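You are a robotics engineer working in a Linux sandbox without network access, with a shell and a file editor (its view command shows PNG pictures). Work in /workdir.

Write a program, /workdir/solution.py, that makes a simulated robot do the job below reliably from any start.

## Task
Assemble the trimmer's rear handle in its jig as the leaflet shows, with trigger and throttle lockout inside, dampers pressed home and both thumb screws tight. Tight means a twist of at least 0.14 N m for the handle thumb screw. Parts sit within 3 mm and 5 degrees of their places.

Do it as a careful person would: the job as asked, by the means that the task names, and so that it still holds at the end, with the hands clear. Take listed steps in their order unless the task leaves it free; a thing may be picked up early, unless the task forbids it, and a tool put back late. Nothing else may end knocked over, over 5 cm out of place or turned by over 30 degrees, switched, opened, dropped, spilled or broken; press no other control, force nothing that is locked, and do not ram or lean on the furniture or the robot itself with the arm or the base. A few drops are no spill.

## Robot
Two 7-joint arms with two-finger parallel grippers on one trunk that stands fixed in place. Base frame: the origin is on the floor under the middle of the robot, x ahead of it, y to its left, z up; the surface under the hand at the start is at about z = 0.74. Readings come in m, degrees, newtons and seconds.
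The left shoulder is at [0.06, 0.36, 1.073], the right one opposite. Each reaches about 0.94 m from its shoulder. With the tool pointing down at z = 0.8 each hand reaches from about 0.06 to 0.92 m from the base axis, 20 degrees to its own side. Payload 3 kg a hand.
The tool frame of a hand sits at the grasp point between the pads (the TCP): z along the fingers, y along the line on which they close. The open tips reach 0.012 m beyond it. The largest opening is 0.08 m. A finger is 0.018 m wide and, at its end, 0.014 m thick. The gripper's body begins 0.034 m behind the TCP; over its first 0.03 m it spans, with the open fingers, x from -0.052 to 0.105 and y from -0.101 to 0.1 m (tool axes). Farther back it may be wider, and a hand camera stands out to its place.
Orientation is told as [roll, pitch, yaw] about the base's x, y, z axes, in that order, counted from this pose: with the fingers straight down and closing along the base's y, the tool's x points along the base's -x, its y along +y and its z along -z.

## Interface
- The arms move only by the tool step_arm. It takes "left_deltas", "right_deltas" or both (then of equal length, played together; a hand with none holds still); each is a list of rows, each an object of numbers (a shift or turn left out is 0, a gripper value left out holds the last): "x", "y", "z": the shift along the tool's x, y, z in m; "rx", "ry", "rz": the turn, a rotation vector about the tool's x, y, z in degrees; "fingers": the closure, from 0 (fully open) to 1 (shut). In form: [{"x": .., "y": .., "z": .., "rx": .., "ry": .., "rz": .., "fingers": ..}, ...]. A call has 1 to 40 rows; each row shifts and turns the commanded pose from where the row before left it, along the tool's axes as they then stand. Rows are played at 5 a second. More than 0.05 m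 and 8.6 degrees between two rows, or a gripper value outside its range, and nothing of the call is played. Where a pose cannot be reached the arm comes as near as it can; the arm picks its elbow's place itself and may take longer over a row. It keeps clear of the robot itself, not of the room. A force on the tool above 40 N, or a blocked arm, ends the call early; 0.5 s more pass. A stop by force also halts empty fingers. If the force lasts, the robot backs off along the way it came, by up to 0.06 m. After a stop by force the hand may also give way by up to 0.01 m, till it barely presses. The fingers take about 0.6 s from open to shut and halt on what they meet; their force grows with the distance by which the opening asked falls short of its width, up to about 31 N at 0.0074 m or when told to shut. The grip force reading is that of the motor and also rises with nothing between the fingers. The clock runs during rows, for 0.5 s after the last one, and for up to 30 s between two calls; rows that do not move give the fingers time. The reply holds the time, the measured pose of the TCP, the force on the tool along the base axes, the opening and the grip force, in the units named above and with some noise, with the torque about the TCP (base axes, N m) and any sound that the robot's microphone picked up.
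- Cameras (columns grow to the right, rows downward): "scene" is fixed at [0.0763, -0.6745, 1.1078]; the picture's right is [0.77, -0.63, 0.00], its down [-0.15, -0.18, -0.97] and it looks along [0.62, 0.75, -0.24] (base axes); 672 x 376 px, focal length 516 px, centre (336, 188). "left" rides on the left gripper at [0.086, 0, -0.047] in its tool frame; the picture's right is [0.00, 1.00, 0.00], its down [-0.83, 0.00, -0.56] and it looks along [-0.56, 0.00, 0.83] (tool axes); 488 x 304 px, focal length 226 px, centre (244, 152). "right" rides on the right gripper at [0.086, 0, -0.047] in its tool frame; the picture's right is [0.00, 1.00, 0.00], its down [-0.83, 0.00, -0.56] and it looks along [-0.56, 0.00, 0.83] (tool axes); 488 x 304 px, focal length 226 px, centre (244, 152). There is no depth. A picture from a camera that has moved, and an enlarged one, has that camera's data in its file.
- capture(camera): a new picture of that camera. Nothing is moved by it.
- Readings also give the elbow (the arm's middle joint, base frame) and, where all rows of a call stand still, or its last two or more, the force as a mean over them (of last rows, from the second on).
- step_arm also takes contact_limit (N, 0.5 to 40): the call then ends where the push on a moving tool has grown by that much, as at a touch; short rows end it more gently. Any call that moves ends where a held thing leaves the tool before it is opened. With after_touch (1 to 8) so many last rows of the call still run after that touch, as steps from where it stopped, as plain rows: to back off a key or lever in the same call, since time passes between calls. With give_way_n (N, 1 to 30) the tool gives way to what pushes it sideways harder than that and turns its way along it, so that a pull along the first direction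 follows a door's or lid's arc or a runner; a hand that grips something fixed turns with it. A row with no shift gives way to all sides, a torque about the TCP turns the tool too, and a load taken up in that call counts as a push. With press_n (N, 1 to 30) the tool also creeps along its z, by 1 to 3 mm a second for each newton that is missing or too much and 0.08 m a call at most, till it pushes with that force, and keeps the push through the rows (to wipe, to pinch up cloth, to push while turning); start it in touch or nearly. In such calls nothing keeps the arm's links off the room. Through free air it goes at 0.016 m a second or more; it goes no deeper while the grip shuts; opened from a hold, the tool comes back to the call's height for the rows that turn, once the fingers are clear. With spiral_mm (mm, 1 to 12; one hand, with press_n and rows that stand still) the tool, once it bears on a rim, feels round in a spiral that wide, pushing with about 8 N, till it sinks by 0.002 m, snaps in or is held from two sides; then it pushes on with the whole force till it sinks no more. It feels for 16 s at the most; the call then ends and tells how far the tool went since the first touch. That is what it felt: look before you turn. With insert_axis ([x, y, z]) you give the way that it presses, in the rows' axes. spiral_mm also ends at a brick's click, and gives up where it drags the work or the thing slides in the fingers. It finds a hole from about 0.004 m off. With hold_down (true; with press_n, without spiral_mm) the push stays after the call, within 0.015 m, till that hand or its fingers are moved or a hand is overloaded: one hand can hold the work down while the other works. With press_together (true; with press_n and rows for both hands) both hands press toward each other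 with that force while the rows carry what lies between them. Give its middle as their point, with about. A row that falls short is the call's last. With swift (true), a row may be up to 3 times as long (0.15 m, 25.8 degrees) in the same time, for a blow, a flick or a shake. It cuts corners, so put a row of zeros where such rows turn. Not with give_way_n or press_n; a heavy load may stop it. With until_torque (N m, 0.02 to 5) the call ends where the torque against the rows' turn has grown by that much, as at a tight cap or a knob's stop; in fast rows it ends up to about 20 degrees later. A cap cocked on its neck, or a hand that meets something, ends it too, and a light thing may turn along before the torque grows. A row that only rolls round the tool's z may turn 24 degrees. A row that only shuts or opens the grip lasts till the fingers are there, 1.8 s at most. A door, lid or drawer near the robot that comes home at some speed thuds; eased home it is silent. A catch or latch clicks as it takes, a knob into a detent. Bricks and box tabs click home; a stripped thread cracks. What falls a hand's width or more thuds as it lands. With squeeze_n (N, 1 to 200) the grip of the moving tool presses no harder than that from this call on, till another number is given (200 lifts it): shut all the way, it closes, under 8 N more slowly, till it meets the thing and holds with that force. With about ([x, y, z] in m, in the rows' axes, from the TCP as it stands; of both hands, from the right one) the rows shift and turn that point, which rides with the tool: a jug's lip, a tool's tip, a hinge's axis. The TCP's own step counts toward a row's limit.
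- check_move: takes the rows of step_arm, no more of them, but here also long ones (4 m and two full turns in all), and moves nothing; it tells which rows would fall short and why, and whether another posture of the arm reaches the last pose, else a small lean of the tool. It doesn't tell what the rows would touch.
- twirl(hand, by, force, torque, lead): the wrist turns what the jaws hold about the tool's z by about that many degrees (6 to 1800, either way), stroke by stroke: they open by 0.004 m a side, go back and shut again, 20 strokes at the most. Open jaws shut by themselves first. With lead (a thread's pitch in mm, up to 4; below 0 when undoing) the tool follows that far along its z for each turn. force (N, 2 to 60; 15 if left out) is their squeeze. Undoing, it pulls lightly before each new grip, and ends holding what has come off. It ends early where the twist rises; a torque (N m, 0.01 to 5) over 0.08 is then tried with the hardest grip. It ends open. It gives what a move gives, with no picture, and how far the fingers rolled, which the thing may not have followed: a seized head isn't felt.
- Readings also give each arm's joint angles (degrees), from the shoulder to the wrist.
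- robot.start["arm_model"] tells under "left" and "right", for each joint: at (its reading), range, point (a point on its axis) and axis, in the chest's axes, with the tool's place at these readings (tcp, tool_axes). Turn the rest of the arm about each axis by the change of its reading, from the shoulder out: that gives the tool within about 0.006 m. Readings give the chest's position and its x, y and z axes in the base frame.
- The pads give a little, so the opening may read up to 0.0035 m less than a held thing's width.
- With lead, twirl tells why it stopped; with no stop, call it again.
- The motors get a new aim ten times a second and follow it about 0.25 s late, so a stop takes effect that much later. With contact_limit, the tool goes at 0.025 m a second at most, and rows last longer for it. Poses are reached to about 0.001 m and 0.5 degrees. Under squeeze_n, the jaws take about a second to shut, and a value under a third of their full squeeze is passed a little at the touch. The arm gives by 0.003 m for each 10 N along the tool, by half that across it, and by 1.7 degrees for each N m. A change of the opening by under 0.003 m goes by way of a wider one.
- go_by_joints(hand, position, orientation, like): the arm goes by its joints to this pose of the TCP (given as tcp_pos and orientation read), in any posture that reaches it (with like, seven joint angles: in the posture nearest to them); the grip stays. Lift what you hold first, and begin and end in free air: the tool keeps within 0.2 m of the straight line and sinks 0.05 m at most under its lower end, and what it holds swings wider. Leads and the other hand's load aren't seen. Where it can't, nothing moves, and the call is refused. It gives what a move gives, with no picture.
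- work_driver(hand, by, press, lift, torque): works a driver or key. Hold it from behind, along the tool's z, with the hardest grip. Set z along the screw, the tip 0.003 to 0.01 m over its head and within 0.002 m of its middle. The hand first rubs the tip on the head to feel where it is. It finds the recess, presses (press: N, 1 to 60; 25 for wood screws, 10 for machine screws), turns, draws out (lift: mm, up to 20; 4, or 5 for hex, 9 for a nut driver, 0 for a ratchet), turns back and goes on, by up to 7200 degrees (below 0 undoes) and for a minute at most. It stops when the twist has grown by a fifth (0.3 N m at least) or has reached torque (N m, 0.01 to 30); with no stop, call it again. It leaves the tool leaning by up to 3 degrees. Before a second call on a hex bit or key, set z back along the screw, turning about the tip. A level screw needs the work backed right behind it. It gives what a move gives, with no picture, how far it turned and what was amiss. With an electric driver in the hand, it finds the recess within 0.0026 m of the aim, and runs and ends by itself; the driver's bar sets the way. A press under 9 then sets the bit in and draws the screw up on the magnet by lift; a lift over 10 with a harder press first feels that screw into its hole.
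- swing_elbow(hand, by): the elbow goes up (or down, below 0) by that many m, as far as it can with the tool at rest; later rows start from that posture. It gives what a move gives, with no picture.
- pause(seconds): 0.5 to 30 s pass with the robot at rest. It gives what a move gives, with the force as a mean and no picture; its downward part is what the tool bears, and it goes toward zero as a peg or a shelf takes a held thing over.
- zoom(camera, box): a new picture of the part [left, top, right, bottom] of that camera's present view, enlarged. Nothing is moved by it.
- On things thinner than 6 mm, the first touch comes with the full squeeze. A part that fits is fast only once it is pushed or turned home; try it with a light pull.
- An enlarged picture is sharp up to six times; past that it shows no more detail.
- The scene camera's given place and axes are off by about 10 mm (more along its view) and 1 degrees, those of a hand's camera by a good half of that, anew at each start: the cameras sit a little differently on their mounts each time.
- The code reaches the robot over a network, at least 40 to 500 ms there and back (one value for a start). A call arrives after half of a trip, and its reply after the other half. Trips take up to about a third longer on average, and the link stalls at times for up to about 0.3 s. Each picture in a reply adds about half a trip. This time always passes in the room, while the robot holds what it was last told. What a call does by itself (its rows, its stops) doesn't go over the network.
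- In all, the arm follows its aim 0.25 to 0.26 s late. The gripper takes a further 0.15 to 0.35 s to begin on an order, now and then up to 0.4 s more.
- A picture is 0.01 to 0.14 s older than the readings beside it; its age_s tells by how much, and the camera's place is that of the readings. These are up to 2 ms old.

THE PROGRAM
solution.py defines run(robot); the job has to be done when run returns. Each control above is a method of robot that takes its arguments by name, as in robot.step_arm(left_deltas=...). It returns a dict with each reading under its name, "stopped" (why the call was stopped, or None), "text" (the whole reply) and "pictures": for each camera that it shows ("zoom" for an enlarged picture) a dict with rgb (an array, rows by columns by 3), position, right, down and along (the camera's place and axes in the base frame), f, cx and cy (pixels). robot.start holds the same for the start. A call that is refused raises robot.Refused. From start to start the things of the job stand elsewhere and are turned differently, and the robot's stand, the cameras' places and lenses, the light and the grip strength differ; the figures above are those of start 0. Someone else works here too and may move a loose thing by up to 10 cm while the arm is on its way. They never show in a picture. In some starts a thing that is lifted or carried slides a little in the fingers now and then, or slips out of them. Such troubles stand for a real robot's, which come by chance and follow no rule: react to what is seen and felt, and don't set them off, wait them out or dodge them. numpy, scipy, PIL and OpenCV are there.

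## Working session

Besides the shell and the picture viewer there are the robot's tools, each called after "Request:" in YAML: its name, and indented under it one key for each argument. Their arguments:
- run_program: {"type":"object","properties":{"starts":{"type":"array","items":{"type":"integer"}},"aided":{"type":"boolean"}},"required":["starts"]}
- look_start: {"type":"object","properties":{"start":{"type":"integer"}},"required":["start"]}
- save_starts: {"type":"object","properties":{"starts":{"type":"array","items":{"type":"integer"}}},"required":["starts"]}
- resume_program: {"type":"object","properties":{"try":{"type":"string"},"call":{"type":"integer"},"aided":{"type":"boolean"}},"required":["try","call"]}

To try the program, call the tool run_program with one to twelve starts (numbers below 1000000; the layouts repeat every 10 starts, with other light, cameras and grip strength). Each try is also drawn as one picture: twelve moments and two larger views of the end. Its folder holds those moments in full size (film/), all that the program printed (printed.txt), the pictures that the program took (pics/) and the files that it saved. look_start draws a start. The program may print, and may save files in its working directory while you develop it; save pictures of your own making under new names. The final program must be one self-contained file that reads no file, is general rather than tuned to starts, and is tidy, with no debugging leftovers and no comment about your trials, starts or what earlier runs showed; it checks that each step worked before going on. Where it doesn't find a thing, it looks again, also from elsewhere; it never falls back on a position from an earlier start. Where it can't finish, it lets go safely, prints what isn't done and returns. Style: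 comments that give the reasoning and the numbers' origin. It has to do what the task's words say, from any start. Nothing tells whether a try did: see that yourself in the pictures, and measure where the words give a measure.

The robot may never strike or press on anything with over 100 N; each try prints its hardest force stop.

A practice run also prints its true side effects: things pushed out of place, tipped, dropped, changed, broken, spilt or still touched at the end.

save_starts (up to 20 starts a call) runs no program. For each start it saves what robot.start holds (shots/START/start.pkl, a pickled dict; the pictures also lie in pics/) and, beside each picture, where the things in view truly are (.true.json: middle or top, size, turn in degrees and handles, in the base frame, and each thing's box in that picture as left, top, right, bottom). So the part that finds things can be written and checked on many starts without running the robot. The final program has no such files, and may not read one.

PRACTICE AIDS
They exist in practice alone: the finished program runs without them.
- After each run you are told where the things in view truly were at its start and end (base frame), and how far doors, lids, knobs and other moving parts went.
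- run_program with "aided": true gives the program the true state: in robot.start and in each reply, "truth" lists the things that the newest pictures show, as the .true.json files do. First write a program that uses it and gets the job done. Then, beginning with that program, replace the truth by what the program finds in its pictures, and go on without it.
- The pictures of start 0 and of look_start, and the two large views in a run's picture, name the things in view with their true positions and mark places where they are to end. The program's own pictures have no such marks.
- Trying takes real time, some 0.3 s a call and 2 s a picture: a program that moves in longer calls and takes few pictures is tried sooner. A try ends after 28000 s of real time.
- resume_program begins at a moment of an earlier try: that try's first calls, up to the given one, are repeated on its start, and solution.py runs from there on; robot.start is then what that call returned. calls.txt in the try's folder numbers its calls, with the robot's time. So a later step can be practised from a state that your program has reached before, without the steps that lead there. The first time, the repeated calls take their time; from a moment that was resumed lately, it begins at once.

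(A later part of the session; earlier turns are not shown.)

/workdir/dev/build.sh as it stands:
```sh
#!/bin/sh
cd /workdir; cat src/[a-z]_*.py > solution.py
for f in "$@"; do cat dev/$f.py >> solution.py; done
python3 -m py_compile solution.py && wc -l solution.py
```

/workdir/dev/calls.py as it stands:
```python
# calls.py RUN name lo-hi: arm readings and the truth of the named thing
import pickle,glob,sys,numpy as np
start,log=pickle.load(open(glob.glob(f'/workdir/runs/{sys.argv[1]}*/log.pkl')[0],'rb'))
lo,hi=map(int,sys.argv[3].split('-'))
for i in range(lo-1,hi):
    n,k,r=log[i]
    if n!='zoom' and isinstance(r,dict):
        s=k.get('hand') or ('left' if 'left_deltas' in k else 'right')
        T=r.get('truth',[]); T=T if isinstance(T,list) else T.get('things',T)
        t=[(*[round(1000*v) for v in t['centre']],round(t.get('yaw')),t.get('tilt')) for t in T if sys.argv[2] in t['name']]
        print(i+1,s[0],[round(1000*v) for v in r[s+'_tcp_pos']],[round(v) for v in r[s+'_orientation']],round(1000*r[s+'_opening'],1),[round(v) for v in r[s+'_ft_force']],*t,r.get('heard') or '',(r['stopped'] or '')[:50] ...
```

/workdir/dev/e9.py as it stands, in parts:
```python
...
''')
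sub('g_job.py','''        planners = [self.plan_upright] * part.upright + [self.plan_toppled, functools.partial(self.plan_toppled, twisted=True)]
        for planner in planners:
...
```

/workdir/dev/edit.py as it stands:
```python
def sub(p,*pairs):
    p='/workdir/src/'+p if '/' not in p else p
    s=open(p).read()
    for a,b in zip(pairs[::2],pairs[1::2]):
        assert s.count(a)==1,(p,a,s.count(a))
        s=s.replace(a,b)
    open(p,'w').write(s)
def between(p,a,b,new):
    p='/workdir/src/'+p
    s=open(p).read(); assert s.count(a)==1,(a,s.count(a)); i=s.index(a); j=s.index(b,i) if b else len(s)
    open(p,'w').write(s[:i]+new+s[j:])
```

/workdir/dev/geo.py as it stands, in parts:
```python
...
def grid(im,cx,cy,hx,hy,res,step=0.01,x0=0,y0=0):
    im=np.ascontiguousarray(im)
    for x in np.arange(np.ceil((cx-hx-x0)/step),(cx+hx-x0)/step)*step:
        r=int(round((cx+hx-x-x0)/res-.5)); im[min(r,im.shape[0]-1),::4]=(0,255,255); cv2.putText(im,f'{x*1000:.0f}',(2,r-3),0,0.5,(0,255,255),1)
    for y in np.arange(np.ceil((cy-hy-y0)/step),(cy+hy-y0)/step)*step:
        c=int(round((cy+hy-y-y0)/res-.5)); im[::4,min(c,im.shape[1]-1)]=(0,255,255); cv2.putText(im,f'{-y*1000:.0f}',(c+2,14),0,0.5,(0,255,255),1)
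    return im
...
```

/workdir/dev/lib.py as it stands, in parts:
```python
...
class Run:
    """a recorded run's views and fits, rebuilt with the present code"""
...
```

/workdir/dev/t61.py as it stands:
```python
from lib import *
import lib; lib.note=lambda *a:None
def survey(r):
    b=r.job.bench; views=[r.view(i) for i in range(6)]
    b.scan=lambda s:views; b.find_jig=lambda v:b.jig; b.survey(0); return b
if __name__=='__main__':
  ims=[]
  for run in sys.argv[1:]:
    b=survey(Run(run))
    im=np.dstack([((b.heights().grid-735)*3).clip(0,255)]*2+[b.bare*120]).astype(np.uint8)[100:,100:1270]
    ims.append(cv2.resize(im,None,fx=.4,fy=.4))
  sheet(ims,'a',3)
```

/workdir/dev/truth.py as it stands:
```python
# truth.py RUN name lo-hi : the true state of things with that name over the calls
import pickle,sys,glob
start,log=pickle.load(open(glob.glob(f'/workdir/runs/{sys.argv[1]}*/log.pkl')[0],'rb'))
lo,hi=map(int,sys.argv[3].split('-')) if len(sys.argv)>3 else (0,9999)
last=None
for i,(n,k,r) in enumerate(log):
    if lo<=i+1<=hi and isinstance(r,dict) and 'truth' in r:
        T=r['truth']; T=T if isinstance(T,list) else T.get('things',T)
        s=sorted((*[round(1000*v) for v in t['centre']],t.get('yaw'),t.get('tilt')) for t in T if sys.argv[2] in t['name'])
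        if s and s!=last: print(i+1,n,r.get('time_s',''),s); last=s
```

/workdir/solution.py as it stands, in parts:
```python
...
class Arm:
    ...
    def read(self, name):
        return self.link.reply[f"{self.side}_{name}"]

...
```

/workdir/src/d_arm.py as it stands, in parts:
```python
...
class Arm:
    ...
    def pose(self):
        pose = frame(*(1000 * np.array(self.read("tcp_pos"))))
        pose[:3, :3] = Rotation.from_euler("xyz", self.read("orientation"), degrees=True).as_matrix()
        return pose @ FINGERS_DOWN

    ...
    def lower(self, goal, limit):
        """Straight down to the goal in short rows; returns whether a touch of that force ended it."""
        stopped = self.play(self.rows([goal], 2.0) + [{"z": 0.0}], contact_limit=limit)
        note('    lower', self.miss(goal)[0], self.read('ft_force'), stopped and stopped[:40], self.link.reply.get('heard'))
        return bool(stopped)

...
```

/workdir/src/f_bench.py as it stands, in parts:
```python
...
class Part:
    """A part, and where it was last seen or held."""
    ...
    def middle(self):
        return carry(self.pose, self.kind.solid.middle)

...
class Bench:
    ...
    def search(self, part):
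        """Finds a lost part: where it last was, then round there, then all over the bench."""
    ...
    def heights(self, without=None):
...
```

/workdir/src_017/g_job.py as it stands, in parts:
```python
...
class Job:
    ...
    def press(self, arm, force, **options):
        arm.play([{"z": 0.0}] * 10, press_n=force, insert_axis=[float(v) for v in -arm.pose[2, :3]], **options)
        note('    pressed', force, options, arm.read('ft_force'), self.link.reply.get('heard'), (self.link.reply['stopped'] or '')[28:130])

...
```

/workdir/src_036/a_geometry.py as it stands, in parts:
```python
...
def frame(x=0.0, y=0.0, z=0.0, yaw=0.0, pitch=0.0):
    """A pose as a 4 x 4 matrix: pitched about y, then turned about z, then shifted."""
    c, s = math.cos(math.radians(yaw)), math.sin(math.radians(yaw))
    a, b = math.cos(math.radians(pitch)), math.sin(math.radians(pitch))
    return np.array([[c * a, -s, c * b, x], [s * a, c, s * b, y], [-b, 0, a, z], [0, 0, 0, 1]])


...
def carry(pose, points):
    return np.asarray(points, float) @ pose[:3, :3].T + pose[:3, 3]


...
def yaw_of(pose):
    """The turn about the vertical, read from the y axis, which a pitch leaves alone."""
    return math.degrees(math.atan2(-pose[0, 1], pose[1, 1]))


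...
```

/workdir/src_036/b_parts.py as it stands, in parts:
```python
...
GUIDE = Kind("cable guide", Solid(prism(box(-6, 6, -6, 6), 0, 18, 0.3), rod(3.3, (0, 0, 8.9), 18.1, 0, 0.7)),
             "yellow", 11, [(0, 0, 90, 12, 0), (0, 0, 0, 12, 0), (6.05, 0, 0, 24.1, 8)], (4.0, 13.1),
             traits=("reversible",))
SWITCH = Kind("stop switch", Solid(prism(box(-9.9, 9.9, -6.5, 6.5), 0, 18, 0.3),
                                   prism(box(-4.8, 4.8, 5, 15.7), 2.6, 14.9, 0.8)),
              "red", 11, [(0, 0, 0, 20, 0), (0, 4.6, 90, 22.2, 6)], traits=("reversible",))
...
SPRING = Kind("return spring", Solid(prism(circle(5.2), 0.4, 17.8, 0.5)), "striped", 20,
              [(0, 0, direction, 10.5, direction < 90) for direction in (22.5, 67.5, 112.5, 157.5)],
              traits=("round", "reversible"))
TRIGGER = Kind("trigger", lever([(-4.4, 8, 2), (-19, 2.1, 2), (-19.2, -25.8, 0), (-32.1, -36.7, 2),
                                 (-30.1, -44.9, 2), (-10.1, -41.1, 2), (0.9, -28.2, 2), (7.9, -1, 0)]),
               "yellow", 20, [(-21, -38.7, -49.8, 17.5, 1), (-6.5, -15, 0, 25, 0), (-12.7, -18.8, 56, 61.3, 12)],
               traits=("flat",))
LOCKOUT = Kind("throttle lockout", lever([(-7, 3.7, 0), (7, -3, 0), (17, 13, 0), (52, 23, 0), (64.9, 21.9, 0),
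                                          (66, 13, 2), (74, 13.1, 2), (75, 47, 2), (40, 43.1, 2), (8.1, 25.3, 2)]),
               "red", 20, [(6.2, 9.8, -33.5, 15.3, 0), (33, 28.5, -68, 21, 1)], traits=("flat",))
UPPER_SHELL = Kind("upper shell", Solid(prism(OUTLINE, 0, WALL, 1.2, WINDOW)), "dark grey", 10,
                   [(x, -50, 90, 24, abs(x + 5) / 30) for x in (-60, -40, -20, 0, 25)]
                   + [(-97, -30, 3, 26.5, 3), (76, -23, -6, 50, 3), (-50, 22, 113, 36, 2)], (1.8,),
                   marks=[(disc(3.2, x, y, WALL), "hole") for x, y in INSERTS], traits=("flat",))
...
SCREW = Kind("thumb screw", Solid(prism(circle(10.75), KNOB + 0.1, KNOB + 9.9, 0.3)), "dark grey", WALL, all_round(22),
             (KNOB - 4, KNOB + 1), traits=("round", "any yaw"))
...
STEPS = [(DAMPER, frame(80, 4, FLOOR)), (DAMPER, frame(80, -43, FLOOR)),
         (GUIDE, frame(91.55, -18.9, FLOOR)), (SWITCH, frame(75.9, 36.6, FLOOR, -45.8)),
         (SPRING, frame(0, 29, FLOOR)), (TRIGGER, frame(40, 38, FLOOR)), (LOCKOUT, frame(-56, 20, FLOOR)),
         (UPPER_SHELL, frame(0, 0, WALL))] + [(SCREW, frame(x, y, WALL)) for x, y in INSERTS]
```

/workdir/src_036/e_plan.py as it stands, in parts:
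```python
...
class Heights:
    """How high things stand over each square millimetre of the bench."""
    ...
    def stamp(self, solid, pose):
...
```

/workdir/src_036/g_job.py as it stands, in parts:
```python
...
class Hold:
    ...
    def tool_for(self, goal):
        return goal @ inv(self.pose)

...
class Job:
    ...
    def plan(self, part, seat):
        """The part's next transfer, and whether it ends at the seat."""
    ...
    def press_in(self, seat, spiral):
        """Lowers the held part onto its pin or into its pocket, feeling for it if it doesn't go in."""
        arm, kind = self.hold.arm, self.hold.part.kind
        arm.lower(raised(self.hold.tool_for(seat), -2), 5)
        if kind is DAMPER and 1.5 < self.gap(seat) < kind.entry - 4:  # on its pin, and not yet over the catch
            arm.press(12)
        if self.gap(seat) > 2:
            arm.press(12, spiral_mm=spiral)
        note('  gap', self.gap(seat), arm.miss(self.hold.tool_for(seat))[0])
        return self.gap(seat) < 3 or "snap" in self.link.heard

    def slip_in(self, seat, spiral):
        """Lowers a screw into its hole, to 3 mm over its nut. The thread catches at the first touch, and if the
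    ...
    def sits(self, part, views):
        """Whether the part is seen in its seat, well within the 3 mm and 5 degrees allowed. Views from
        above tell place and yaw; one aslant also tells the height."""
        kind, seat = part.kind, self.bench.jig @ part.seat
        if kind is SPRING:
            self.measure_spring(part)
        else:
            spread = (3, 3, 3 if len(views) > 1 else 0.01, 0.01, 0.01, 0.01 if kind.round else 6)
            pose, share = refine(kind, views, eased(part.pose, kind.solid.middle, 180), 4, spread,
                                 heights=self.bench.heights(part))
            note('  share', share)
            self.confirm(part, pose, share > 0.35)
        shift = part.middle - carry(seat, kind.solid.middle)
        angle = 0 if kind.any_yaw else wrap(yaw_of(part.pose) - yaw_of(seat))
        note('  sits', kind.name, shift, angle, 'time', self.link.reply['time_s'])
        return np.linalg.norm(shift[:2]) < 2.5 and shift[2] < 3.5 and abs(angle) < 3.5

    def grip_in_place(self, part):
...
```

```bash
cd /workdir/runs; awk '$1>=305 && $1<=329' 037_start58/notes.txt | cut -c1-230; awk '$1>=312 && $1<=336' 037_start48/notes.txt | cut -c1-230; cd ../dev; ./py calls.py 037_start58 lockout 312-326;  ./py calls.py 037_start48 lockout 320-334
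```

```text
306   measured throttle lockout 1 [612.91 195.92 740.36 0 -0 9.22] change [0.59 -0.79 0.06] 0.97
306 plan throttle lockout right direct cost 2.22 pitch -12.00 -12.00 yaw 56.50 grip [5.19 8.27 24.38] 15.30
310     lower [0.21 -0.28 0.54] [0.1, -0.2, 0.2] None None
311   measured throttle lockout 2 [613.05 196.16 740.52 0 -0 9.19] change [0.14 0.24 0.16] 0.89
313   shut 14.40 44.70 [0.3, 0.8, -0.2]
314   in hand [-0.14 -1.12 -0.7 0.01 0.47 0.59]
318   hold [0 0] 0.73 0.73 fit [0.02 0.1 -0.04 0.55 0.17 -0.23] 0.99 14.40
320   hold [0 0] 0.68 0.68 fit [0.38 0.01 -0.46 0.31 0.67 -0.48] 0.97 14.40
320   aligned [0.1 0.41 -0.46] 0.13
321     lower [-0.65 -0.42 -11.16] [2.4, -1.8, -0.2] stopped in row 9 (right hand): the force None
322     pressed 12 {'spiral_mm': 3} [0.3, -0.4, 0.4] None d): it sank and bears again, or is held from two sides; the commanded pose is now the measured one
322   gap -0.24 [-2.55 0.58 0.24]
329   shell [767.85 -105.31 752.3 0 0 -90.35] 0.84 change [0.9 0.38 0 -0 0 -0.25]
329   share 0.79
329   sits throttle lockout [2.01 1.33 1.27] 2.67 time 546.70
329   share 0.86
329   sits trigger [-0.38 0.48 1.76] 0.59 time 546.70
329   share 0.98
329   sits stop switch [0.05 -0.52 0.69] 0.00 time 546.70
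329   share 1.00
329   sits cable guide [-0.01 -0.07 0.57] -0.54 time 546.70
329   share 1.00
329   sits damper [0.03 -0.83 1.08] 0 time 546.70
329   share 0.88
329   sits damper [-0.43 -0.02 1.44] 0 time 546.70
315   shut 14.70 35.10 [0.3, 0.6, 0.8]
316   in hand [-0.27 -1.15 0.49 0.03 0.4 0.6]
319   hold [0 0] 0.68 0.68 fit [0.04 0.03 -0.29 0.31 0.24 -0.12] 0.99 14.70
329   hold [0 0] 0.68 0.68 fit [0.39 0.01 -0.42 0.33 0.32 -0.42] 0.99 14.70
329   aligned [0.31 0.27 -0.25] 0.20
330     lower [-1.12 0.63 -17.25] [2.8, -1.0, -0.4] stopped in row 6 (right hand): the force None
331     pressed 12 {'spiral_mm': 3} [1.0, 0.9, -0.3] None d): it sank and bears again, or is held from two sides; the commanded pose is now the measured one
331   gap -0.05 [-1.92 1.83 0.05]
312 r [616, 205, 764] [0, -12, 66] 14.4 [0, 0, 0] (643, 221, 750, 9, 0)  
313 r [616, 205, 764] [0, -12, 66] 14.4 [0, 1, 0] (643, 221, 750, 9, 0)  
315 r [616, 205, 789] [0, -12, 66] 14.4 [0, -1, 0] (642, 221, 774, 9, 0)  
316 r [793, -56, 817] [1, -12, -33] 14.4 [-1, 0, -1] (804, -84, 803, -90, 1)  
317 r [796, -53, 818] [0, -12, -34] 14.4 [0, 1, 1] (807, -81, 803, -90, 0)  
319 r [795, -54, 803] [0, -12, -33] 14.4 [0, 0, 0] (806, -82, 789, -90, 0)  
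321 r [795, -53, 789] [0, -12, -33] 14.4 [2, -2, 0] (807, -81, 775, -90, 0)  stopped in row 9 (right hand): the force on the to
322 r [797, -54, 780] [0, -11, -31] 14.1 [0, 0, 0] (810, -82, 766, -87, 0)  stopped in row 10 (right hand): it sank and bears 
323 r [798, -54, 780] [0, -12, -31] 17.3 [0, 0, 0] (810, -82, 765, -88, 0)  
324 r [798, -54, 800] [0, -12, -31] 17.3 [0, 0, -1] (810, -82, 765, -88, 0)  
325 r [796, -56, 841] [0, -12, -31] 79.6 [0, 1, 0] (810, -82, 765, -88, 0)  
326 r [798, -53, 840] [0, -12, -31] 79.6 [0, 1, -1] (810, -82, 765, -88, 0)  
320 r [794, -52, 805] [1, -12, -33] 14.7 [0, 0, 0] (806, -80, 790, -90, 1)  
321 r [794, -53, 804] [0, -12, -33] 14.7 [0, 0, 0] (806, -80, 788, -90, 1)  
322 r [795, -52, 805] [1, -12, -33] 14.7 [0, 1, -1] (807, -79, 789, -90, 1)  
323 r [794, -52, 804] [1, -12, -33] 14.7 [0, 0, 0] (806, -79, 788, -90, 1)  
324 r [795, -52, 804] [0, -12, -33] 14.7 [0, 0, 1] (807, -80, 788, -90, 0)  
325 r [795, -52, 804] [0, -12, -33] 14.7 [0, 0, 0] (807, -80, 789, -90, 0)  
326 r [794, -51, 804] [0, -12, -33] 14.7 [0, 0, -1] (805, -79, 789, -90, 0)  
327 r [794, -53, 804] [0, -12, -33] 14.7 [0, 0, -1] (806, -80, 788, -90, 0)  
328 r [794, -53, 804] [0, -12, -33] 14.7 [-1, 0, 0] (806, -80, 789, -90, 0)  
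330 r [796, -53, 796] [1, -12, -33] 14.7 [3, -1, 0] (807, -81, 781, -89, 1)  stopped in row 6 (right hand): the force on the to
331 r [796, -54, 781] [0, -11, -30] 14.7 [1, 1, 0] (809, -82, 766, -87, 0)  stopped in row 10 (right hand): it sank and bears 
332 r [797, -56, 781] [0, -11, -30] 23.5 [0, 0, 0] (809, -82, 765, -87, 0)  
333 r [796, -56, 801] [0, -11, -30] 23.5 [-1, 0, 0] (809, -82, 765, -87, 0)  
334 r [797, -55, 840] [0, -11, -30] 80.2 [-1, 0, 0] (809, -82, 765, -87, 0)  
```

```bash
cd /workdir/dev; cat > t68.py <<'E'
import glob,re,numpy as np,collections,sys
D=collections.defaultdict(list); S=collections.Counter(); N=collections.Counter(); G=collections.defaultdict(list)
for f in sorted(glob.glob('/workdir/runs/0*/notes.txt')):
    if int(f.split('/')[-2][:3])<int(sys.argv[1]): continue
    cur=None
    for l in open(f):
        m=re.search(r'sits ([a-z ]+) \[(.*)\] (\S+)',l)
        if m: v=list(map(float,m[2].split())); D[m[1]].append((round(np.hypot(*v[:2]),2),abs(float(m[3])),v[2],f.split('/')[-2]))
        m=re.search(r'plan ([a-z ]+) (left|right)',l)
        if m: cur=m[1]
        if 'spiral_mm' in l: S[cur]+=1
        m=re.search(r'  gap (\S+) \[(.*)\]',l)
        if m: N[cur]+=1
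for k,v in D.items():
    A=np.array([x[:3] for x in v]); print(k,len(v),'spirals',S[k],'/',N[k],'shift',np.percentile(A[:,0],[50,90,99,100]).round(2),'angle',np.percentile(A[:,1],[50,90,99,100]).round(2),'z',np.percentile(A[:,2],[50,90,99,100]).round(2))
E
./py t68.py 27
```

```text
damper 281 spirals 8 / 46 shift [0.77 1.4  1.76 1.81] angle [0. 0. 0. 0.] z [1.   2.06 2.45 2.45]
cable guide 114 spirals 18 / 26 shift [0.41 0.75 1.34 1.51] angle [0.46 1.32 2.15 2.21] z [0.6  1.63 1.98 2.02]
stop switch 88 spirals 16 / 26 shift [0.65 1.19 1.79 1.85] angle [0.3  0.93 1.26 1.44] z [1.1  2.79 3.31 3.7 ]
return spring 74 spirals 0 / 33 shift [0.62 0.97 1.32 1.36] angle [ 1.02  2.14 12.09 15.02] z [0. 0. 0. 0.]
trigger 41 spirals 0 / 18 shift [0.61 1.08 1.31 1.31] angle [0.59 2.21 3.33 3.35] z [1.64 2.13 2.25 2.25]
throttle lockout 20 spirals 3 / 18 shift [0.9  1.33 2.37 2.41] angle [0.29 1.95 2.66 2.67] z [1.73 2.24 2.37 2.4 ]
upper shell 29 spirals 5 / 30 shift [0.68 1.27 1.84 1.87] angle [0.22 0.7  1.22 1.24] z [0.11 0.42 0.52 0.54]
```

```bash
cd /workdir/dev; cat > e4.py <<'E'
from edit import *
sub('g_job.py','''            arm.press(12, spiral_mm=spiral)
''','''            arm.press(12, spiral_mm=spiral)
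            if kind in (SPRING, TRIGGER, LOCKOUT):  # the tool turns as it feels round, and a pin doesn't set the yaw
                pin = carry(arm.pose, self.hold.pose[:3, 3])
                arm.lower(frame(*pin - seat[:3, 3]) @ self.hold.tool_for(seat), 8)
''','''        return np.linalg.norm(shift[:2]) < 2.5 and shift[2] < 3.5 and abs(angle) < 3.5
''','''        within = 1.8 if kind is LOCKOUT else 2.5  # the lockout's long arm may yet swing a little under the lid
        return np.linalg.norm(shift[:2]) < within and shift[2] < 3.5 and abs(angle) < 3.5
''')
E
./py e4.py; cd ../runs; grep -h -A8 "plan throttle lockout.*direct" 03[6-7]*/notes.txt | grep -E "in hand|plan" | cut -c1-150 | uniq | tail -42;  grep -E "sits trigger" 0[23]*/notes.txt | awk '{a=$(NF-2); if (a>2.2||a<-2.2) print}' | cut -c1-120
```

```text
411 plan throttle lockout right direct cost 1.59 pitch 6.00 6.00 yaw -123.50 grip [5.71 9.06 24.01] 15.30
415 plan throttle lockout right direct cost 0.93 pitch 6.00 6.00 yaw -123.50 grip [5.71 9.06 24.01] 15.30
424   in hand [-0.02 -0.22 -0 -0.13 -0 0.77]
314 plan throttle lockout right direct cost 1.28 pitch 0.00 -0.00 yaw -123.50 grip [6.2 9.8 23.5] 15.30
319 plan throttle lockout right direct cost 0.64 pitch -0.00 -0.00 yaw -123.50 grip [6.2 9.8 23.5] 15.30
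327   in hand [0.21 0.12 0.95 -0.09 -0.01 0.41]
380 plan throttle lockout right direct cost 3.10 pitch -12.00 -12.00 yaw 56.50 grip [5.19 8.27 24.38] 15.30
382 plan throttle lockout right direct cost 2.29 pitch -12.00 -12.00 yaw 56.50 grip [5.19 8.27 24.38] 15.30
391   in hand [0.1 -1.15 0.69 0.12 -0.04 0.9]
302 plan throttle lockout right direct cost 2.79 pitch 12.00 12.00 yaw -123.50 grip [5.19 8.27 24.38] 15.30
304 plan throttle lockout right direct cost 2.08 pitch 12.00 12.00 yaw -123.50 grip [5.19 8.27 24.38] 15.30
310   in hand [0.39 0.34 -0.62 0.52 -0.2 0.09]
247 plan throttle lockout left direct cost 3.21 pitch 12.00 12.00 yaw -123.50 grip [5.19 8.27 24.38] 15.30
251 plan throttle lockout left direct cost 2.37 pitch 12.00 12.00 yaw -123.50 grip [5.19 8.27 24.38] 15.30
258   in hand [0.01 0.05 -1.04 -0.51 -0.18 0.21]
303 plan throttle lockout right direct cost 3.04 pitch -12.00 -12.00 yaw 56.50 grip [5.19 8.27 24.38] 15.30
306 plan throttle lockout right direct cost 2.24 pitch -12.00 -12.00 yaw 56.50 grip [5.19 8.27 24.38] 15.30
316   in hand [-0.27 -1.15 0.49 0.03 0.4 0.6]
382 plan throttle lockout left direct cost 3.29 pitch 12.00 12.00 yaw -123.50 grip [5.19 8.27 24.38] 15.30
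385 plan throttle lockout left direct cost 2.37 pitch 12.00 12.00 yaw -123.50 grip [5.19 8.27 24.38] 15.30
393   in hand [-0.28 -0.72 -0.49 0.1 -0.09 0.33]
349 plan throttle lockout right direct cost 3.64 pitch 18.00 18.00 yaw -123.50 grip [4.65 7.46 24.61] 15.30
353 plan throttle lockout right direct cost 2.96 pitch 18.00 18.00 yaw -123.50 grip [4.65 7.46 24.61] 15.30
361   in hand [0.43 0.19 0.11 0.18 0.01 0.59]
394 plan throttle lockout right direct cost 1.75 pitch 6.00 6.00 yaw -123.50 grip [5.71 9.06 24.01] 15.30
398 plan throttle lockout right direct cost 1.04 pitch 6.00 6.00 yaw -123.50 grip [5.71 9.06 24.01] 15.30
408   in hand [0.26 0.27 -0.13 0.15 -0.19 0.56]
427 plan throttle lockout right direct cost 1.52 pitch 6.00 6.00 yaw -123.50 grip [5.71 9.06 24.01] 15.30
432 plan throttle lockout right direct cost 0.92 pitch 6.00 6.00 yaw -123.50 grip [5.71 9.06 24.01] 15.30
444   in hand [-0.22 -0.79 -0.62 -0.2 -0.28 0.74]
277 plan throttle lockout left direct cost 3.24 pitch -12.00 -12.00 yaw 56.50 grip [5.19 8.27 24.38] 15.30
282 plan throttle lockout left direct cost 2.58 pitch -12.00 -12.00 yaw 56.50 grip [5.19 8.27 24.38] 15.30
291   in hand [0.16 -1.05 0.16 -0.12 -0.23 0.45]
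312 plan throttle lockout left direct cost 3.02 pitch 12.00 12.00 yaw -123.50 grip [5.19 8.27 24.38] 15.30
314 plan throttle lockout left direct cost 2.37 pitch 12.00 12.00 yaw -123.50 grip [5.19 8.27 24.38] 15.30
321   in hand [-0.67 0.15 -0.8 0.36 0 -0.56]
470 plan throttle lockout right direct cost 1.28 pitch 0.00 -0.00 yaw -123.50 grip [6.2 9.8 23.5] 15.30
474 plan throttle lockout right direct cost 0.64 pitch -0.00 -0.00 yaw -123.50 grip [6.2 9.8 23.5] 15.30
482   in hand [-0.21 -0.46 0.04 0.12 -0.47 0.24]
303 plan throttle lockout right direct cost 3.02 pitch -12.00 -12.00 yaw 56.50 grip [5.19 8.27 24.38] 15.30
306 plan throttle lockout right direct cost 2.22 pitch -12.00 -12.00 yaw 56.50 grip [5.19 8.27 24.38] 15.30
314   in hand [-0.14 -1.12 -0.7 0.01 0.47 0.59]
023_start10/notes.txt:244   sits trigger [-0.35 -0.66 1.92] 3.18 time 385.70
023_start10/notes.txt:277   sits trigger [-0.5 -1.23 1.92] 3.95 time 431.60
027_start22/notes.txt:560   sits trigger [0.79 1.05 2.03] -2.40 time 889.90
027_start22/notes.txt:624   sits trigger [0.59 1.17 2.03] -2.39 time 985.00
036_start46/notes.txt:385   sits trigger [-0.06 -1.09 0.85] 3.29 time 560.90
036_start46/notes.txt:440   sits trigger [-0.31 -1.24 0.85] 3.35 time 640.60
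036_start49/notes.txt:326   sits trigger [-0.14 -0.47 1.03] 2.21 time 463.00
```

```bash
cd /workdir/dev; ./build.sh rec; python3 -c "import ast;ast.parse(open('/workdir/solution.py').read())"; rm -f ../runs/01[0-6]_*/log.pkl
```

```text
2260 solution.py
```

Request:
run_program:
  starts: [54,56,59,60,61,62,68]
  aided: true

```text
start 54: the program ran to its end; ended at 989 s after 472 calls; force stops 0; side effects: none; picture: runs/038_start54/film.png
truly, at the start (base frame, m): upper handle shell middle [0.839, 0.283, 0.747], turned -169.0 degrees; throttle trigger middle [0.653, 0.173, 0.749], turned -119.0 degrees; throttle lockout lever middle [0.796, 0.14, 0.749], turned -27.0 degrees; return spring middle [0.723, 0.144, 0.749], turned -117.0 degrees; stop switch middle [0.698, -0.256, 0.749], turned 88.0 degrees; throttle cable guide middle [0.654, -0.165, 0.749], turned 50.0 degrees; vibration damper middle [0.659, -0.385, 0.749], turned -53.0 degrees; vibration damper middle [0.619, -0.381, 0.749], turned -60.0 degrees; handle thumb screw middle [0.788, -0.251, 0.757], turned 168.0 degrees; handle thumb screw middle [0.798, -0.435, 0.757], turned -45.0 degrees; line eyelet middle [0.665, -0.46, 0.75], turned -90.0 degrees; screw block middle [0.85, -0.3, 0.753], turned -90.0 degrees; line eyelet middle [0.665, -0.535, 0.75], turned -84.0 degrees; lower handle shell middle [0.769, -0.049, 0.763], turned -90.0 degrees
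truly, at the end (base frame, m): upper handle shell middle [0.769, -0.048, 0.773], turned -90.0 degrees; throttle trigger middle [0.789, -0.082, 0.765], turned -89.0 degrees; throttle lockout lever middle [0.808, -0.031, 0.765], turned -90.0 degrees; return spring middle [0.798, -0.054, 0.765], turned -91.0 degrees; stop switch middle [0.809, -0.133, 0.765], turned -136.0 degrees; throttle cable guide middle [0.75, -0.151, 0.765], turned -90.0 degrees; handle thumb screw middle [0.75, -0.119, 0.777], turned 153.0 degrees; handle thumb screw middle [0.736, 0.042, 0.777], turned 25.0 degrees; line eyelet middle [0.665, -0.535, 0.75], turned -84.0 degrees; line eyelet middle [0.665, -0.46, 0.75], turned -90.0 degrees; cracked pulley middle [0.795, 0.645, 0.756], turned -90.0 degrees; line head housing middle [0.795, -0.53, 0.761], turned -80.0 degrees; scrap tray middle [0.81, 0.81, 0.754], turned -90.0 degrees; friction plate middle [0.905, 0.645, 0.747], turned -90.0 degrees
Trying again: the stop switch isn't where it was.
The handle is assembled and both thumb screws are tight.
calls 472 cpu 20.3
MB 287

start 56: the program ran to its end; ended at 994 s after 427 calls; force stops 0; side effects: none; picture: runs/038_start56/film.png
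truly, at the start (base frame, m): upper handle shell middle [0.873, 0.179, 0.747], turned -89.0 degrees; throttle trigger middle [0.67, 0.058, 0.749], turned 178.0 degrees; throttle lockout lever middle [0.669, 0.195, 0.749], turned 164.0 degrees; return spring middle [0.773, -0.385, 0.749], turned -124.0 degrees; stop switch middle [0.585, -0.512, 0.749], turned 105.0 degrees; throttle cable guide middle [0.609, -0.079, 0.749], turned -29.0 degrees; vibration damper middle [0.711, -0.4, 0.749], turned 109.0 degrees; vibration damper middle [0.627, -0.266, 0.749], turned 169.0 degrees; handle thumb screw middle [0.792, -0.306, 0.757], turned -16.0 degrees; handle thumb screw middle [0.639, -0.191, 0.757], turned -108.0 degrees; line eyelet middle [0.665, -0.56, 0.75], turned -90.0 degrees; line eyelet middle [0.665, -0.635, 0.75], turned -84.0 degrees; lower handle shell middle [0.769, -0.149, 0.763], turned -90.0 degrees; screw block middle [0.85, -0.4, 0.753], turned -90.0 degrees
truly, at the end (base frame, m): upper handle shell middle [0.769, -0.149, 0.773], turned -90.0 degrees; throttle trigger middle [0.79, -0.182, 0.765], turned -89.0 degrees; throttle lockout lever middle [0.809, -0.132, 0.765], turned -90.0 degrees; return spring middle [0.798, -0.154, 0.765], turned -90.0 degrees; throttle cable guide middle [0.751, -0.252, 0.765], turned -90.0 degrees; vibration damper middle [0.727, -0.234, 0.766], turned 122.0 degrees; vibration damper middle [0.774, -0.234, 0.766], turned -66.0 degrees; handle thumb screw middle [0.751, -0.219, 0.777], turned -4.0 degrees; handle thumb screw middle [0.735, -0.058, 0.777], turned 90.0 degrees; line eyelet middle [0.665, -0.56, 0.75], turned -90.0 degrees; line head housing middle [0.795, -0.63, 0.761], turned -80.0 degrees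; cracked pulley middle [0.795, 0.545, 0.756], turned -90.0 degrees; scrap tray middle [0.81, 0.71, 0.754], turned -90.0 degrees; friction plate middle [0.905, 0.545, 0.747], turned -90.0 degrees; screw block middle [0.85, -0.4, 0.753], turned -90.0 degrees
Trying again: the throttle lockout isn't where it was.
The handle is assembled and both thumb screws are tight.
calls 427 cpu 20.0
MB 284

start 59: the program ran to its end; ended at 995 s after 467 calls; force stops 0; side effects: none; picture: runs/038_start59/film.png
truly, at the start (base frame, m): upper handle shell middle [0.823, 0.169, 0.747], turned -92.0 degrees; throttle trigger middle [0.653, 0.227, 0.749], turned -167.0 degrees; throttle lockout lever middle [0.595, -0.01, 0.749], turned -55.0 degrees; return spring middle [0.687, 0.097, 0.749], turned -144.0 degrees; stop switch middle [0.664, -0.278, 0.749], turned -21.0 degrees; throttle cable guide middle [0.569, -0.281, 0.749], turned 86.0 degrees; vibration damper middle [0.642, -0.13, 0.749], turned 103.0 degrees; vibration damper middle [0.641, -0.36, 0.749], turned 160.0 degrees; handle thumb screw middle [0.703, -0.352, 0.757], turned -94.0 degrees; handle thumb screw middle [0.669, -0.183, 0.757], turned -113.0 degrees; lower handle shell middle [0.769, -0.099, 0.763], turned -90.0 degrees; line eyelet middle [0.665, -0.51, 0.75], turned -90.0 degrees
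truly, at the end (base frame, m): upper handle shell middle [0.769, -0.099, 0.773], turned -90.0 degrees; throttle trigger middle [0.789, -0.133, 0.765], turned -92.0 degrees; throttle lockout lever middle [0.809, -0.083, 0.765], turned -90.0 degrees; return spring middle [0.798, -0.105, 0.765], turned -91.0 degrees; stop switch middle [0.808, -0.184, 0.765], turned -136.0 degrees; vibration damper middle [0.773, -0.185, 0.766], turned -115.0 degrees; handle thumb screw middle [0.736, -0.008, 0.777], turned -34.0 degrees; handle thumb screw middle [0.75, -0.169, 0.777], turned -125.0 degrees; line eyelet middle [0.665, -0.585, 0.75], turned -84.0 degrees; feed spring middle [0.67, -0.69, 0.747], turned -90.0 degrees; line eyelet middle [0.665, -0.51, 0.75], turned -90.0 degrees; line head housing middle [0.795, -0.58, 0.761], turned -80.0 degrees; cracked pulley middle [0.795, 0.595, 0.756], turned -90.0 degrees; scrap tray middle [0.81, 0.76, 0.754], turned -90.0 degrees; friction plate middle [0.905, 0.595, 0.747], turned -90.0 degrees
Trying again: the cable guide isn't where it was.
The handle is assembled and both thumb screws are tight.
calls 467 cpu 17.9
MB 280

start 60: the program ran to its end; ended at 1188 s after 474 calls; force stops 0; side effects: none; picture: runs/038_start60/film.png
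truly, at the start (base frame, m): upper handle shell middle [0.823, 0.277, 0.747], turned 61.0 degrees; throttle trigger middle [0.604, 0.191, 0.749], turned 40.0 degrees; throttle lockout lever middle [0.582, 0.339, 0.749], turned 49.0 degrees; return spring middle [0.758, -0.198, 0.749], turned 31.0 degrees; stop switch middle [0.83, -0.155, 0.749], turned -46.0 degrees; throttle cable guide middle [0.629, -0.225, 0.749], turned -140.0 degrees; vibration damper middle [0.671, -0.248, 0.749], turned 23.0 degrees; vibration damper middle [0.722, -0.23, 0.749], turned 90.0 degrees; handle thumb screw middle [0.899, -0.304, 0.757], turned -135.0 degrees; handle thumb screw middle [0.893, -0.139, 0.757], turned 56.0 degrees; line eyelet middle [0.665, -0.41, 0.75], turned -90.0 degrees
truly, at the end (base frame, m): upper handle shell middle [0.769, 0.0, 0.773], turned -89.0 degrees; throttle trigger middle [0.789, -0.032, 0.765], turned -88.0 degrees; throttle lockout lever middle [0.807, 0.018, 0.765], turned -92.0 degrees; return spring middle [0.798, -0.004, 0.765], turned -90.0 degrees; stop switch middle [0.81, -0.084, 0.765], turned -135.0 degrees; throttle cable guide middle [0.751, -0.102, 0.765], turned -89.0 degrees; vibration damper middle [0.727, -0.085, 0.766], turned 37.0 degrees; vibration damper middle [0.774, -0.084, 0.766], turned -136.0 degrees; handle thumb screw middle [0.734, 0.091, 0.777], turned -148.0 degrees; handle thumb screw middle [0.751, -0.07, 0.777], turned 29.0 degrees; feed spring middle [0.67, -0.59, 0.747], turned -90.0 degrees; line eyelet middle [0.665, -0.485, 0.75], turned -84.0 degrees; line eyelet middle [0.665, -0.41, 0.75], turned -90.0 degrees; cracked pulley middle [0.795, 0.695, 0.756], turned -90.0 degrees; scrap tray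 middle [0.81, 0.86, 0.754], turned -90.0 degrees; friction plate middle [0.905, 0.695, 0.747], turned -90.0 degrees
Trying again: the upper shell isn't seen as it was in the fingers.
Trying again: the part has slipped out of the fingers.
The handle is assembled and both thumb screws are tight.
calls 474 cpu 19.3
MB 279

start 61: the program ran to its end; ended at 1014 s after 433 calls; force stops 0; side effects: none; picture: runs/038_start61/film.png
truly, at the start (base frame, m): upper handle shell middle [0.943, 0.315, 0.747], turned -163.0 degrees; throttle trigger middle [0.684, 0.379, 0.749], turned 6.0 degrees; throttle lockout lever middle [0.657, 0.228, 0.749], turned 73.0 degrees; return spring middle [0.641, -0.15, 0.749], turned 121.0 degrees; stop switch middle [0.738, -0.27, 0.749], turned 87.0 degrees; throttle cable guide middle [0.884, -0.131, 0.749], turned -173.0 degrees; vibration damper middle [0.662, 0.107, 0.749], turned -43.0 degrees; vibration damper middle [0.587, -0.138, 0.749], turned -5.0 degrees; handle thumb screw middle [0.805, -0.152, 0.757], turned 81.0 degrees; handle thumb screw middle [0.786, -0.357, 0.757], turned -124.0 degrees; feed spring middle [0.67, -0.59, 0.747], turned -90.0 degrees; line eyelet middle [0.665, -0.485, 0.75], turned -84.0 degrees; lower handle shell middle [0.769, 0.001, 0.763], turned -90.0 degrees; line eyelet middle [0.665, -0.41, 0.75], turned -90.0 degrees
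truly, at the end (base frame, m): upper handle shell middle [0.769, 0.002, 0.773], turned -90.0 degrees; throttle trigger middle [0.789, -0.033, 0.765], turned -87.0 degrees; throttle lockout lever middle [0.808, 0.019, 0.765], turned -91.0 degrees; return spring middle [0.798, -0.003, 0.765], turned -89.0 degrees; throttle cable guide middle [0.751, -0.101, 0.765], turned -90.0 degrees; vibration damper middle [0.727, -0.084, 0.766], turned -59.0 degrees; vibration damper middle [0.774, -0.084, 0.766], turned 129.0 degrees; handle thumb screw middle [0.751, -0.069, 0.777], turned 52.0 degrees; handle thumb screw middle [0.736, 0.092, 0.777], turned -20.0 degrees; feed spring middle [0.67, -0.59, 0.747], turned -90.0 degrees; line eyelet middle [0.665, -0.485, 0.75], turned -84.0 degrees; line eyelet middle [0.665, -0.41, 0.75], turned -90.0 degrees; cracked pulley middle [0.795, 0.695, 0.756], turned -90.0 degrees; line head housing middle [0.795, -0.48, 0.761], turned -80.0 degrees; scrap tray middle [0.81, 0.86, 0.754], turned -90.0 degrees; friction plate middle [0.905, 0.695, 0.747], turned -90.0 degrees
The handle is assembled and both thumb screws are tight.
calls 433 cpu 14.7
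MB 274

start 62: the program ran to its end; ended at 1091 s after 525 calls; force stops 0; side effects: none; picture: runs/038_start62/film.png
truly, at the start (base frame, m): upper handle shell middle [0.886, 0.07, 0.747], turned -78.0 degrees; throttle trigger middle [0.727, 0.025, 0.749], turned 168.0 degrees; throttle lockout lever middle [0.681, 0.173, 0.749], turned 131.0 degrees; return spring middle [0.621, -0.096, 0.749], turned 80.0 degrees; stop switch middle [0.716, -0.394, 0.749], turned -2.0 degrees; throttle cable guide middle [0.643, -0.286, 0.749], turned -61.0 degrees; vibration damper middle [0.614, -0.239, 0.749], turned 57.0 degrees; vibration damper middle [0.763, -0.367, 0.749], turned -168.0 degrees; handle thumb screw middle [0.695, -0.138, 0.757], turned 35.0 degrees; handle thumb screw middle [0.939, -0.282, 0.757], turned 42.0 degrees; lower handle shell middle [0.819, -0.199, 0.763], turned -90.0 degrees
truly, at the end (base frame, m): upper handle shell middle [0.819, -0.199, 0.773], turned -90.0 degrees; throttle trigger middle [0.839, -0.232, 0.765], turned -90.0 degrees; throttle lockout lever middle [0.859, -0.181, 0.765], turned -90.0 degrees; return spring middle [0.848, -0.204, 0.765], turned -91.0 degrees; throttle cable guide middle [0.801, -0.301, 0.765], turned -90.0 degrees; handle thumb screw middle [0.786, -0.108, 0.777], turned 163.0 degrees; handle thumb screw middle [0.8, -0.269, 0.777], turned -75.0 degrees; line eyelet middle [0.715, -0.61, 0.75], turned -90.0 degrees; line eyelet middle [0.715, -0.685, 0.75], turned -84.0 degrees; line head housing middle [0.845, -0.68, 0.761], turned -80.0 degrees; scrap tray middle [0.86, 0.66, 0.754], turned -90.0 degrees; cracked pulley middle [0.845, 0.495, 0.756], turned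 -90.0 degrees
Trying again: the fingers closed to 0 mm on the return spring.
Trying again: the part has slipped out of the fingers.
The handle is assembled and both thumb screws are tight.
calls 525 cpu 34.6
MB 389

start 68: the program ran to its end; ended at 968 s after 499 calls; force stops 0; side effects: none; picture: runs/038_start68/film.png
truly, at the start (base frame, m): upper handle shell middle [0.886, 0.216, 0.747], turned 162.0 degrees; throttle trigger middle [0.621, -0.034, 0.749], turned 49.0 degrees; throttle lockout lever middle [0.643, 0.22, 0.749], turned 9.0 degrees; return spring middle [0.888, 0.084, 0.749], turned -93.0 degrees; stop switch middle [0.807, -0.447, 0.749], turned -161.0 degrees; throttle cable guide middle [0.681, -0.25, 0.749], turned 154.0 degrees; vibration damper middle [0.771, -0.298, 0.749], turned 70.0 degrees; vibration damper middle [0.608, -0.204, 0.749], turned 8.0 degrees; handle thumb screw middle [0.597, -0.306, 0.757], turned 25.0 degrees; handle thumb screw middle [0.57, -0.152, 0.757], turned -26.0 degrees; lower handle shell middle [0.769, -0.099, 0.763], turned -90.0 degrees; line eyelet middle [0.665, -0.51, 0.75], turned -90.0 degrees
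truly, at the end (base frame, m): upper handle shell middle [0.769, -0.1, 0.773], turned -90.0 degrees; throttle trigger middle [0.789, -0.133, 0.765], turned -90.0 degrees; throttle lockout lever middle [0.809, -0.082, 0.765], turned -89.0 degrees; return spring middle [0.799, -0.105, 0.765], turned -90.0 degrees; throttle cable guide middle [0.75, -0.203, 0.765], turned -90.0 degrees; vibration damper middle [0.773, -0.185, 0.766], turned -141.0 degrees; vibration damper middle [0.726, -0.185, 0.766], turned 8.0 degrees; handle thumb screw middle [0.736, -0.009, 0.777], turned 94.0 degrees; handle thumb screw middle [0.75, -0.17, 0.777], turned -56.0 degrees; line eyelet middle [0.665, -0.585, 0.75], turned -84.0 degrees; feed spring middle [0.67, -0.69, 0.747], turned -90.0 degrees; line eyelet middle [0.665, -0.51, 0.75], turned -90.0 degrees; line head housing middle [0.795, -0.58, 0.761], turned -80.0 degrees; cracked pulley middle [0.795, 0.595, 0.756], turned -90.0 degrees; friction plate middle [0.905, 0.595, 0.747], turned -90.0 degrees
The handle is assembled and both thumb screws are tight.
calls 499 cpu 17.3
MB 276
```

```bash
cd /workdir/runs; grep -B7 -A9 "TROUBLE the fingers closed" 038_start62/notes.txt | cut -c1-200; echo; grep -B6 -A8 "TROUBLE the upper" 038_start60/notes.txt | cut -c1-200; grep "sits trigger" 038_start61/notes.txt; cd ../dev; ./py truth.py 038_start62 "return spring" | head -8; ./py truth.py 038_start61 trigger | tail -8
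```

```text
164   share 1.00
164   sits damper [-0.1 -0.5 1.45] 0 time 246.30
168   spring [620.98 -96.23 740.3 0 0 82.5] 0.69
168 plan return spring right direct cost 2.97 pitch 12.00 12.00 yaw -112.50 grip [-0.75 -1.81 24.38] 10.50
170 plan return spring right direct cost 2.01 pitch 12.00 12.00 yaw -112.50 grip [-0.75 -1.81 24.38] 10.50
174     lower [-0.12 -0.11 -0.02] [-0.5, -0.3, 0.1] None None
177   shut 0.00 21.90 [0.2, 0.0, -0.2]
177 TROUBLE the fingers closed to 0 mm on the return spring
213 return spring [(0.95, 604, -173, 0), (0.53, 580, 169, 0), (0.47, 582, -389, 0), (0.46, 881, 73, 0)]
213   ring [767.81 -151.86 765.4] 0.43
213   ring [800.71 -269.46 765.4] 0.29
219   located return spring 1.00 [603.86 -172.94 749.4] lean 0.00 yaw 82.00
219   settled return spring True [603.86 -172.94 749.4] 0.00 0.00
223   spring [604.2 -172.74 740.3 0 0 82.5] 0.75
223 plan return spring right direct cost 3.03 pitch -12.00 -12.00 yaw 67.50 grip [-0.75 -1.81 24.38] 10.50
225 plan return spring right direct cost 2.31 pitch -12.00 -12.00 yaw 67.50 grip [-0.75 -1.81 24.38] 10.50
228     lower [0.29 -0.62 -0.22] [-0.4, 0.7, 0.5] None None

298     lower [-0.31 -0.1 0.17] [0.2, 0.0, -0.8] None None
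299   measured upper shell 2 [825.34 280.82 740.16 -0 -0 61.16] change [-0.32 0.05 -0.13] 0.40
301   shut 23.70 22.80 [0.2, 0.6, 0.2]
302   in hand [0.03 -0.72 -0.47 0.03 0.23 -0.5]
305   hold [0.45 1.12] 0.22 0.38 fit [2.67 0.63 -2.97 0.4 3.15 0.74] 0.12 23.70
305   SLID
305 TROUBLE the upper shell isn't seen as it was in the fingers
307 TROUBLE the part has slipped out of the fingers
317 upper shell [(0.91, 823, 210, 7)]
317   stray [870 215 745.39] 0.33
317   stray [750 177.5 745.39] 0.26
323   located upper shell 0.64 [817.49 209.27 747.85] lean 0.19 yaw 7.39
323   settled upper shell True [817.49 209.27 747.39] 0.00 0.46
326   shell [767.55 -4.26 752.39 0 0 -90.16] 0.82 change [0.06 -0.15 -0 0 0 -0.11]
326   share 0.97
268   sits trigger [-0.07 0.13 2.12] 0.50 time 414.40
303   sits trigger [-0.03 -0.21 2.13] 1.35 time 471.40
1 step_arm 2.6 [(621, -96, 749, 80.0, 0)]
172 step_arm 260.0 [(605, -173, 749, 81.0, 0)]
233 step_arm 328.5 [(604, -173, 772, 81.0, 0)]
234 step_arm 334.7 [(846, -203, 804, -91.0, 0)]
236 step_arm 336.1 [(846, -204, 789, -92.0, 0)]
238 step_arm 339.9 [(847, -204, 765, -92.0, 0)]
240 step_arm 342.1 [(847, -204, 765, -91.0, 0)]
266 step_arm 384.7 [(846, -204, 766, -91.0, 0)]
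332 step_arm 529.0 [(788, -32, 765, -89.0, 0)]
369 twirl 648.1 [(788, -34, 765, -90.0, 0)]
370 twirl 710.7 [(788, -34, 765, -89.0, 0)]
371 twirl 755.7 [(788, -33, 765, -88.0, 0)]
408 step_arm 810.2 [(788, -32, 765, -88.0, 0)]
419 twirl 898.5 [(788, -34, 765, -88.0, 0)]
420 twirl 961.5 [(787, -34, 765, -88.0, 0)]
421 twirl 987.4 [(789, -33, 765, -87.0, 0)]
```

```bash
cd /workdir/dev; cp -r ../src ../src_038; cat final.py; ./py final.py; wc /workdir/solution.py; grep -n -i -E "start [0-9]|trial|earlier run|debug|note\(|open\(|pickle|truth|TODO|seen in run|was found|turned out" /workdir/solution.py; sed -n 1,45p /workdir/solution.py
```

```text
import glob,re,ast
s=''.join(open(f).read() for f in sorted(glob.glob('/workdir/src/[a-z]_*.py')))
s=s.replace('def note(*things):\n    print(*things)\n\n\n','')
s=re.sub(r'^ *note\(.*\n','',s,flags=re.M)
assert 'note(' not in s
open('/workdir/solution.py','w').write(s)
t=ast.parse(s)
print(len(s.splitlines()),'lines; long:',[i+1 for i,l in enumerate(s.splitlines()) if len(l)>120])
loads={n.id for n in ast.walk(t) if isinstance(n,ast.Name) and isinstance(n.ctx,ast.Load)}|{n.attr for n in ast.walk(t) if isinstance(n,ast.Attribute) and isinstance(n.ctx,ast.Load)}
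for n in ast.walk(t):
    if isinstance(n,(ast.FunctionDef,ast.ClassDef)) and n.name not in loads and n.name[0]!='_': print('unused def',n.name)
    if isinstance(n,ast.Attribute) and n.attr not in loads: print('unused attr',n.attr)
    if isinstance(n,ast.Name) and n.id not in loads and n.id!='_': print('unused name',n.id)
    if isinstance(n,ast.FunctionDef):
        L={m.id for m in ast.walk(n) if isinstance(m,ast.Name) and isinstance(m.ctx,ast.Load)}
        for v in {m.id for m in ast.walk(n) if isinstance(m,ast.Name)}|{a.arg for a in n.args.args}:
            if v not in L and v not in('_',): print('unused in',n.name,v)
2181 lines; long: []
unused def run
unused in __init__ self
unused in __init__ self
  2181  15182 119031 /workdir/solution.py
1266:        self.failed, self.refusals = [], 0  # grips that haven't worked on it; how often none was found
"""Assembles the trimmer's rear handle in its jig, in the leaflet's order.

The hand cameras survey the bench, and are calibrated on the lower shell. Then, part by part: a close
look, a grip that also suits the seat (or a detour over the table), a look at the part in the fingers,
insertion by touch, and a look at it in its seat. A part that has been moved or has slipped out is
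looked for, stood up again if it has toppled, and fitted. The thumb screws are turned in to a torque.

Lengths are in mm and angles in degrees. Poses are 4 x 4 matrices, in the base frame unless told otherwise.
"""
import collections
import functools
import itertools
import math
import operator

import cv2
import numpy as np
from scipy.spatial.transform import Rotation

inv = np.linalg.inv
first = operator.itemgetter(0)


# ---------------------------------------------------------------- frames and solids

def frame(x=0.0, y=0.0, z=0.0, yaw=0.0, pitch=0.0):
    """A pose as a 4 x 4 matrix: pitched about y, then turned about z, then shifted."""
    c, s = math.cos(math.radians(yaw)), math.sin(math.radians(yaw))
    a, b = math.cos(math.radians(pitch)), math.sin(math.radians(pitch))
    return np.array([[c * a, -s, c * b, x], [s * a, c, s * b, y], [-b, 0, a, z], [0, 0, 0, 1]])


def nudge(six):
    """A pose from a shift and a rotation vector."""
    pose = np.eye(4)
    pose[:3, :3] = cv2.Rodrigues(np.radians(np.asarray(six[3:6], float)))[0]
    pose[:3, 3] = six[:3]
    return pose


def as_six(pose):
    return np.r_[pose[:3, 3], Rotation.from_matrix(pose[:3, :3]).as_rotvec(degrees=True)]


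def raised(pose, by):
```

```bash
cd /workdir/dev; cat > t69.py <<'E'
# planner on made-up layouts
from t61 import *
import lib
rng=np.random.default_rng(int(sys.argv[1])); t0=time.time(); worst=[]
for run in sys.argv[3:]:
  r=Run(run); b=survey(r); job=r.job; r.cache.clear()
  for trial in range(int(sys.argv[2])):
    old=b.parts; b.parts=[]
    for p in old:
        k=p.kind; side=1 if k in (UPPER_SHELL,TRIGGER,LOCKOUT) else -1 if k in (SWITCH,GUIDE,SCREW) else rng.choice([-1,1])
        H=b.heights()
        while True:
            x=b.jig[0,3]+rng.uniform(-205,175 if k is UPPER_SHELL else 150); y=b.jig[1,3]+side*rng.uniform(-70,385)
            pose=frame(x,y,b.table,rng.uniform(-180,180))@frame(*-k.solid.middle[:2])
            V=carry(pose,k.solid.vertices)
            if min(math.hypot(x-60,y-s) for s in (360,-360))>890 or V[:,0].min()<b.jig[0,3]-215: continue
            own=Heights().stamp(k.solid,pose).grid>0
            own=cv2.dilate(own.astype(np.uint8),cv2.getStructuringElement(cv2.MORPH_ELLIPSE,(25,25)))>0
            if H.grid[own].max()<b.table+1: break
        b.parts.append(Part(k,pose))
    for kind,seat in STEPS:
        place=b.jig@seat
        part=min((p for p in b.parts if p.kind is kind and not p.done),key=lambda p:math.dist(p.middle,place[:3,3])); at=(part.middle[:2].round(),round(yaw_of(part.pose)))
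        for n in range(4):
            try: tr,direct=job.plan(part,place)
            except Trouble: print('NO WAY',run,kind.name,at,b.jig[:2,3].round(),flush=True); part.lost=False; break
            if n==0: worst.append((round(float(tr.cost),1),kind.name,run,at,direct))
            part.pose=tr.goal
            if direct: break
        else: print('LOOP',run,kind.name,at)
        part.pose,part.seat,part.done=place,seat,True
print(len(worst),'plans',round(time.time()-t0),'s'); [print(w) for w in sorted(worst,key=lambda w:-w[0])[:6]]
E
(./py t69.py 1 8 038_start61 038_start62 038_start54 > o1.txt 2>&1 & ./py t69.py 2 8 038_start68 037_start57 038_start56 > o2.txt 2>&1; wait); cat o1.txt o2.txt
```

```text
NO WAY 038_start62 stop switch (array([ 912., -577.]), 122) [ 820. -205.]
239 plans 49 s
(49.7, 'trigger', '038_start62', (array([919., 128.]), 20), False)
(29.1, 'trigger', '038_start62', (array([870.,  76.]), -141), False)
(29.0, 'damper', '038_start61', (array([895., -63.]), -137), True)
(28.8, 'trigger', '038_start61', (array([904., 256.]), 15), False)
(23.0, 'damper', '038_start62', (array([ 930., -363.]), -152), False)
(20.5, 'return spring', '038_start62', (array([864., 120.]), -141), False)
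240 plans 56 s
(43.4, 'trigger', '037_start57', (array([902.,  76.]), 10), False)
(33.4, 'stop switch', '037_start57', (array([ 897., -324.]), 33), False)
(31.1, 'throttle lockout', '038_start56', (array([918., 136.]), 169), False)
(30.6, 'cable guide', '038_start68', (array([ 909., -157.]), -87), False)
(29.6, 'return spring', '038_start56', (array([871.,  11.]), 168), False)
(29.4, 'stop switch', '038_start68', (array([ 890., -152.]), -121), False)
```

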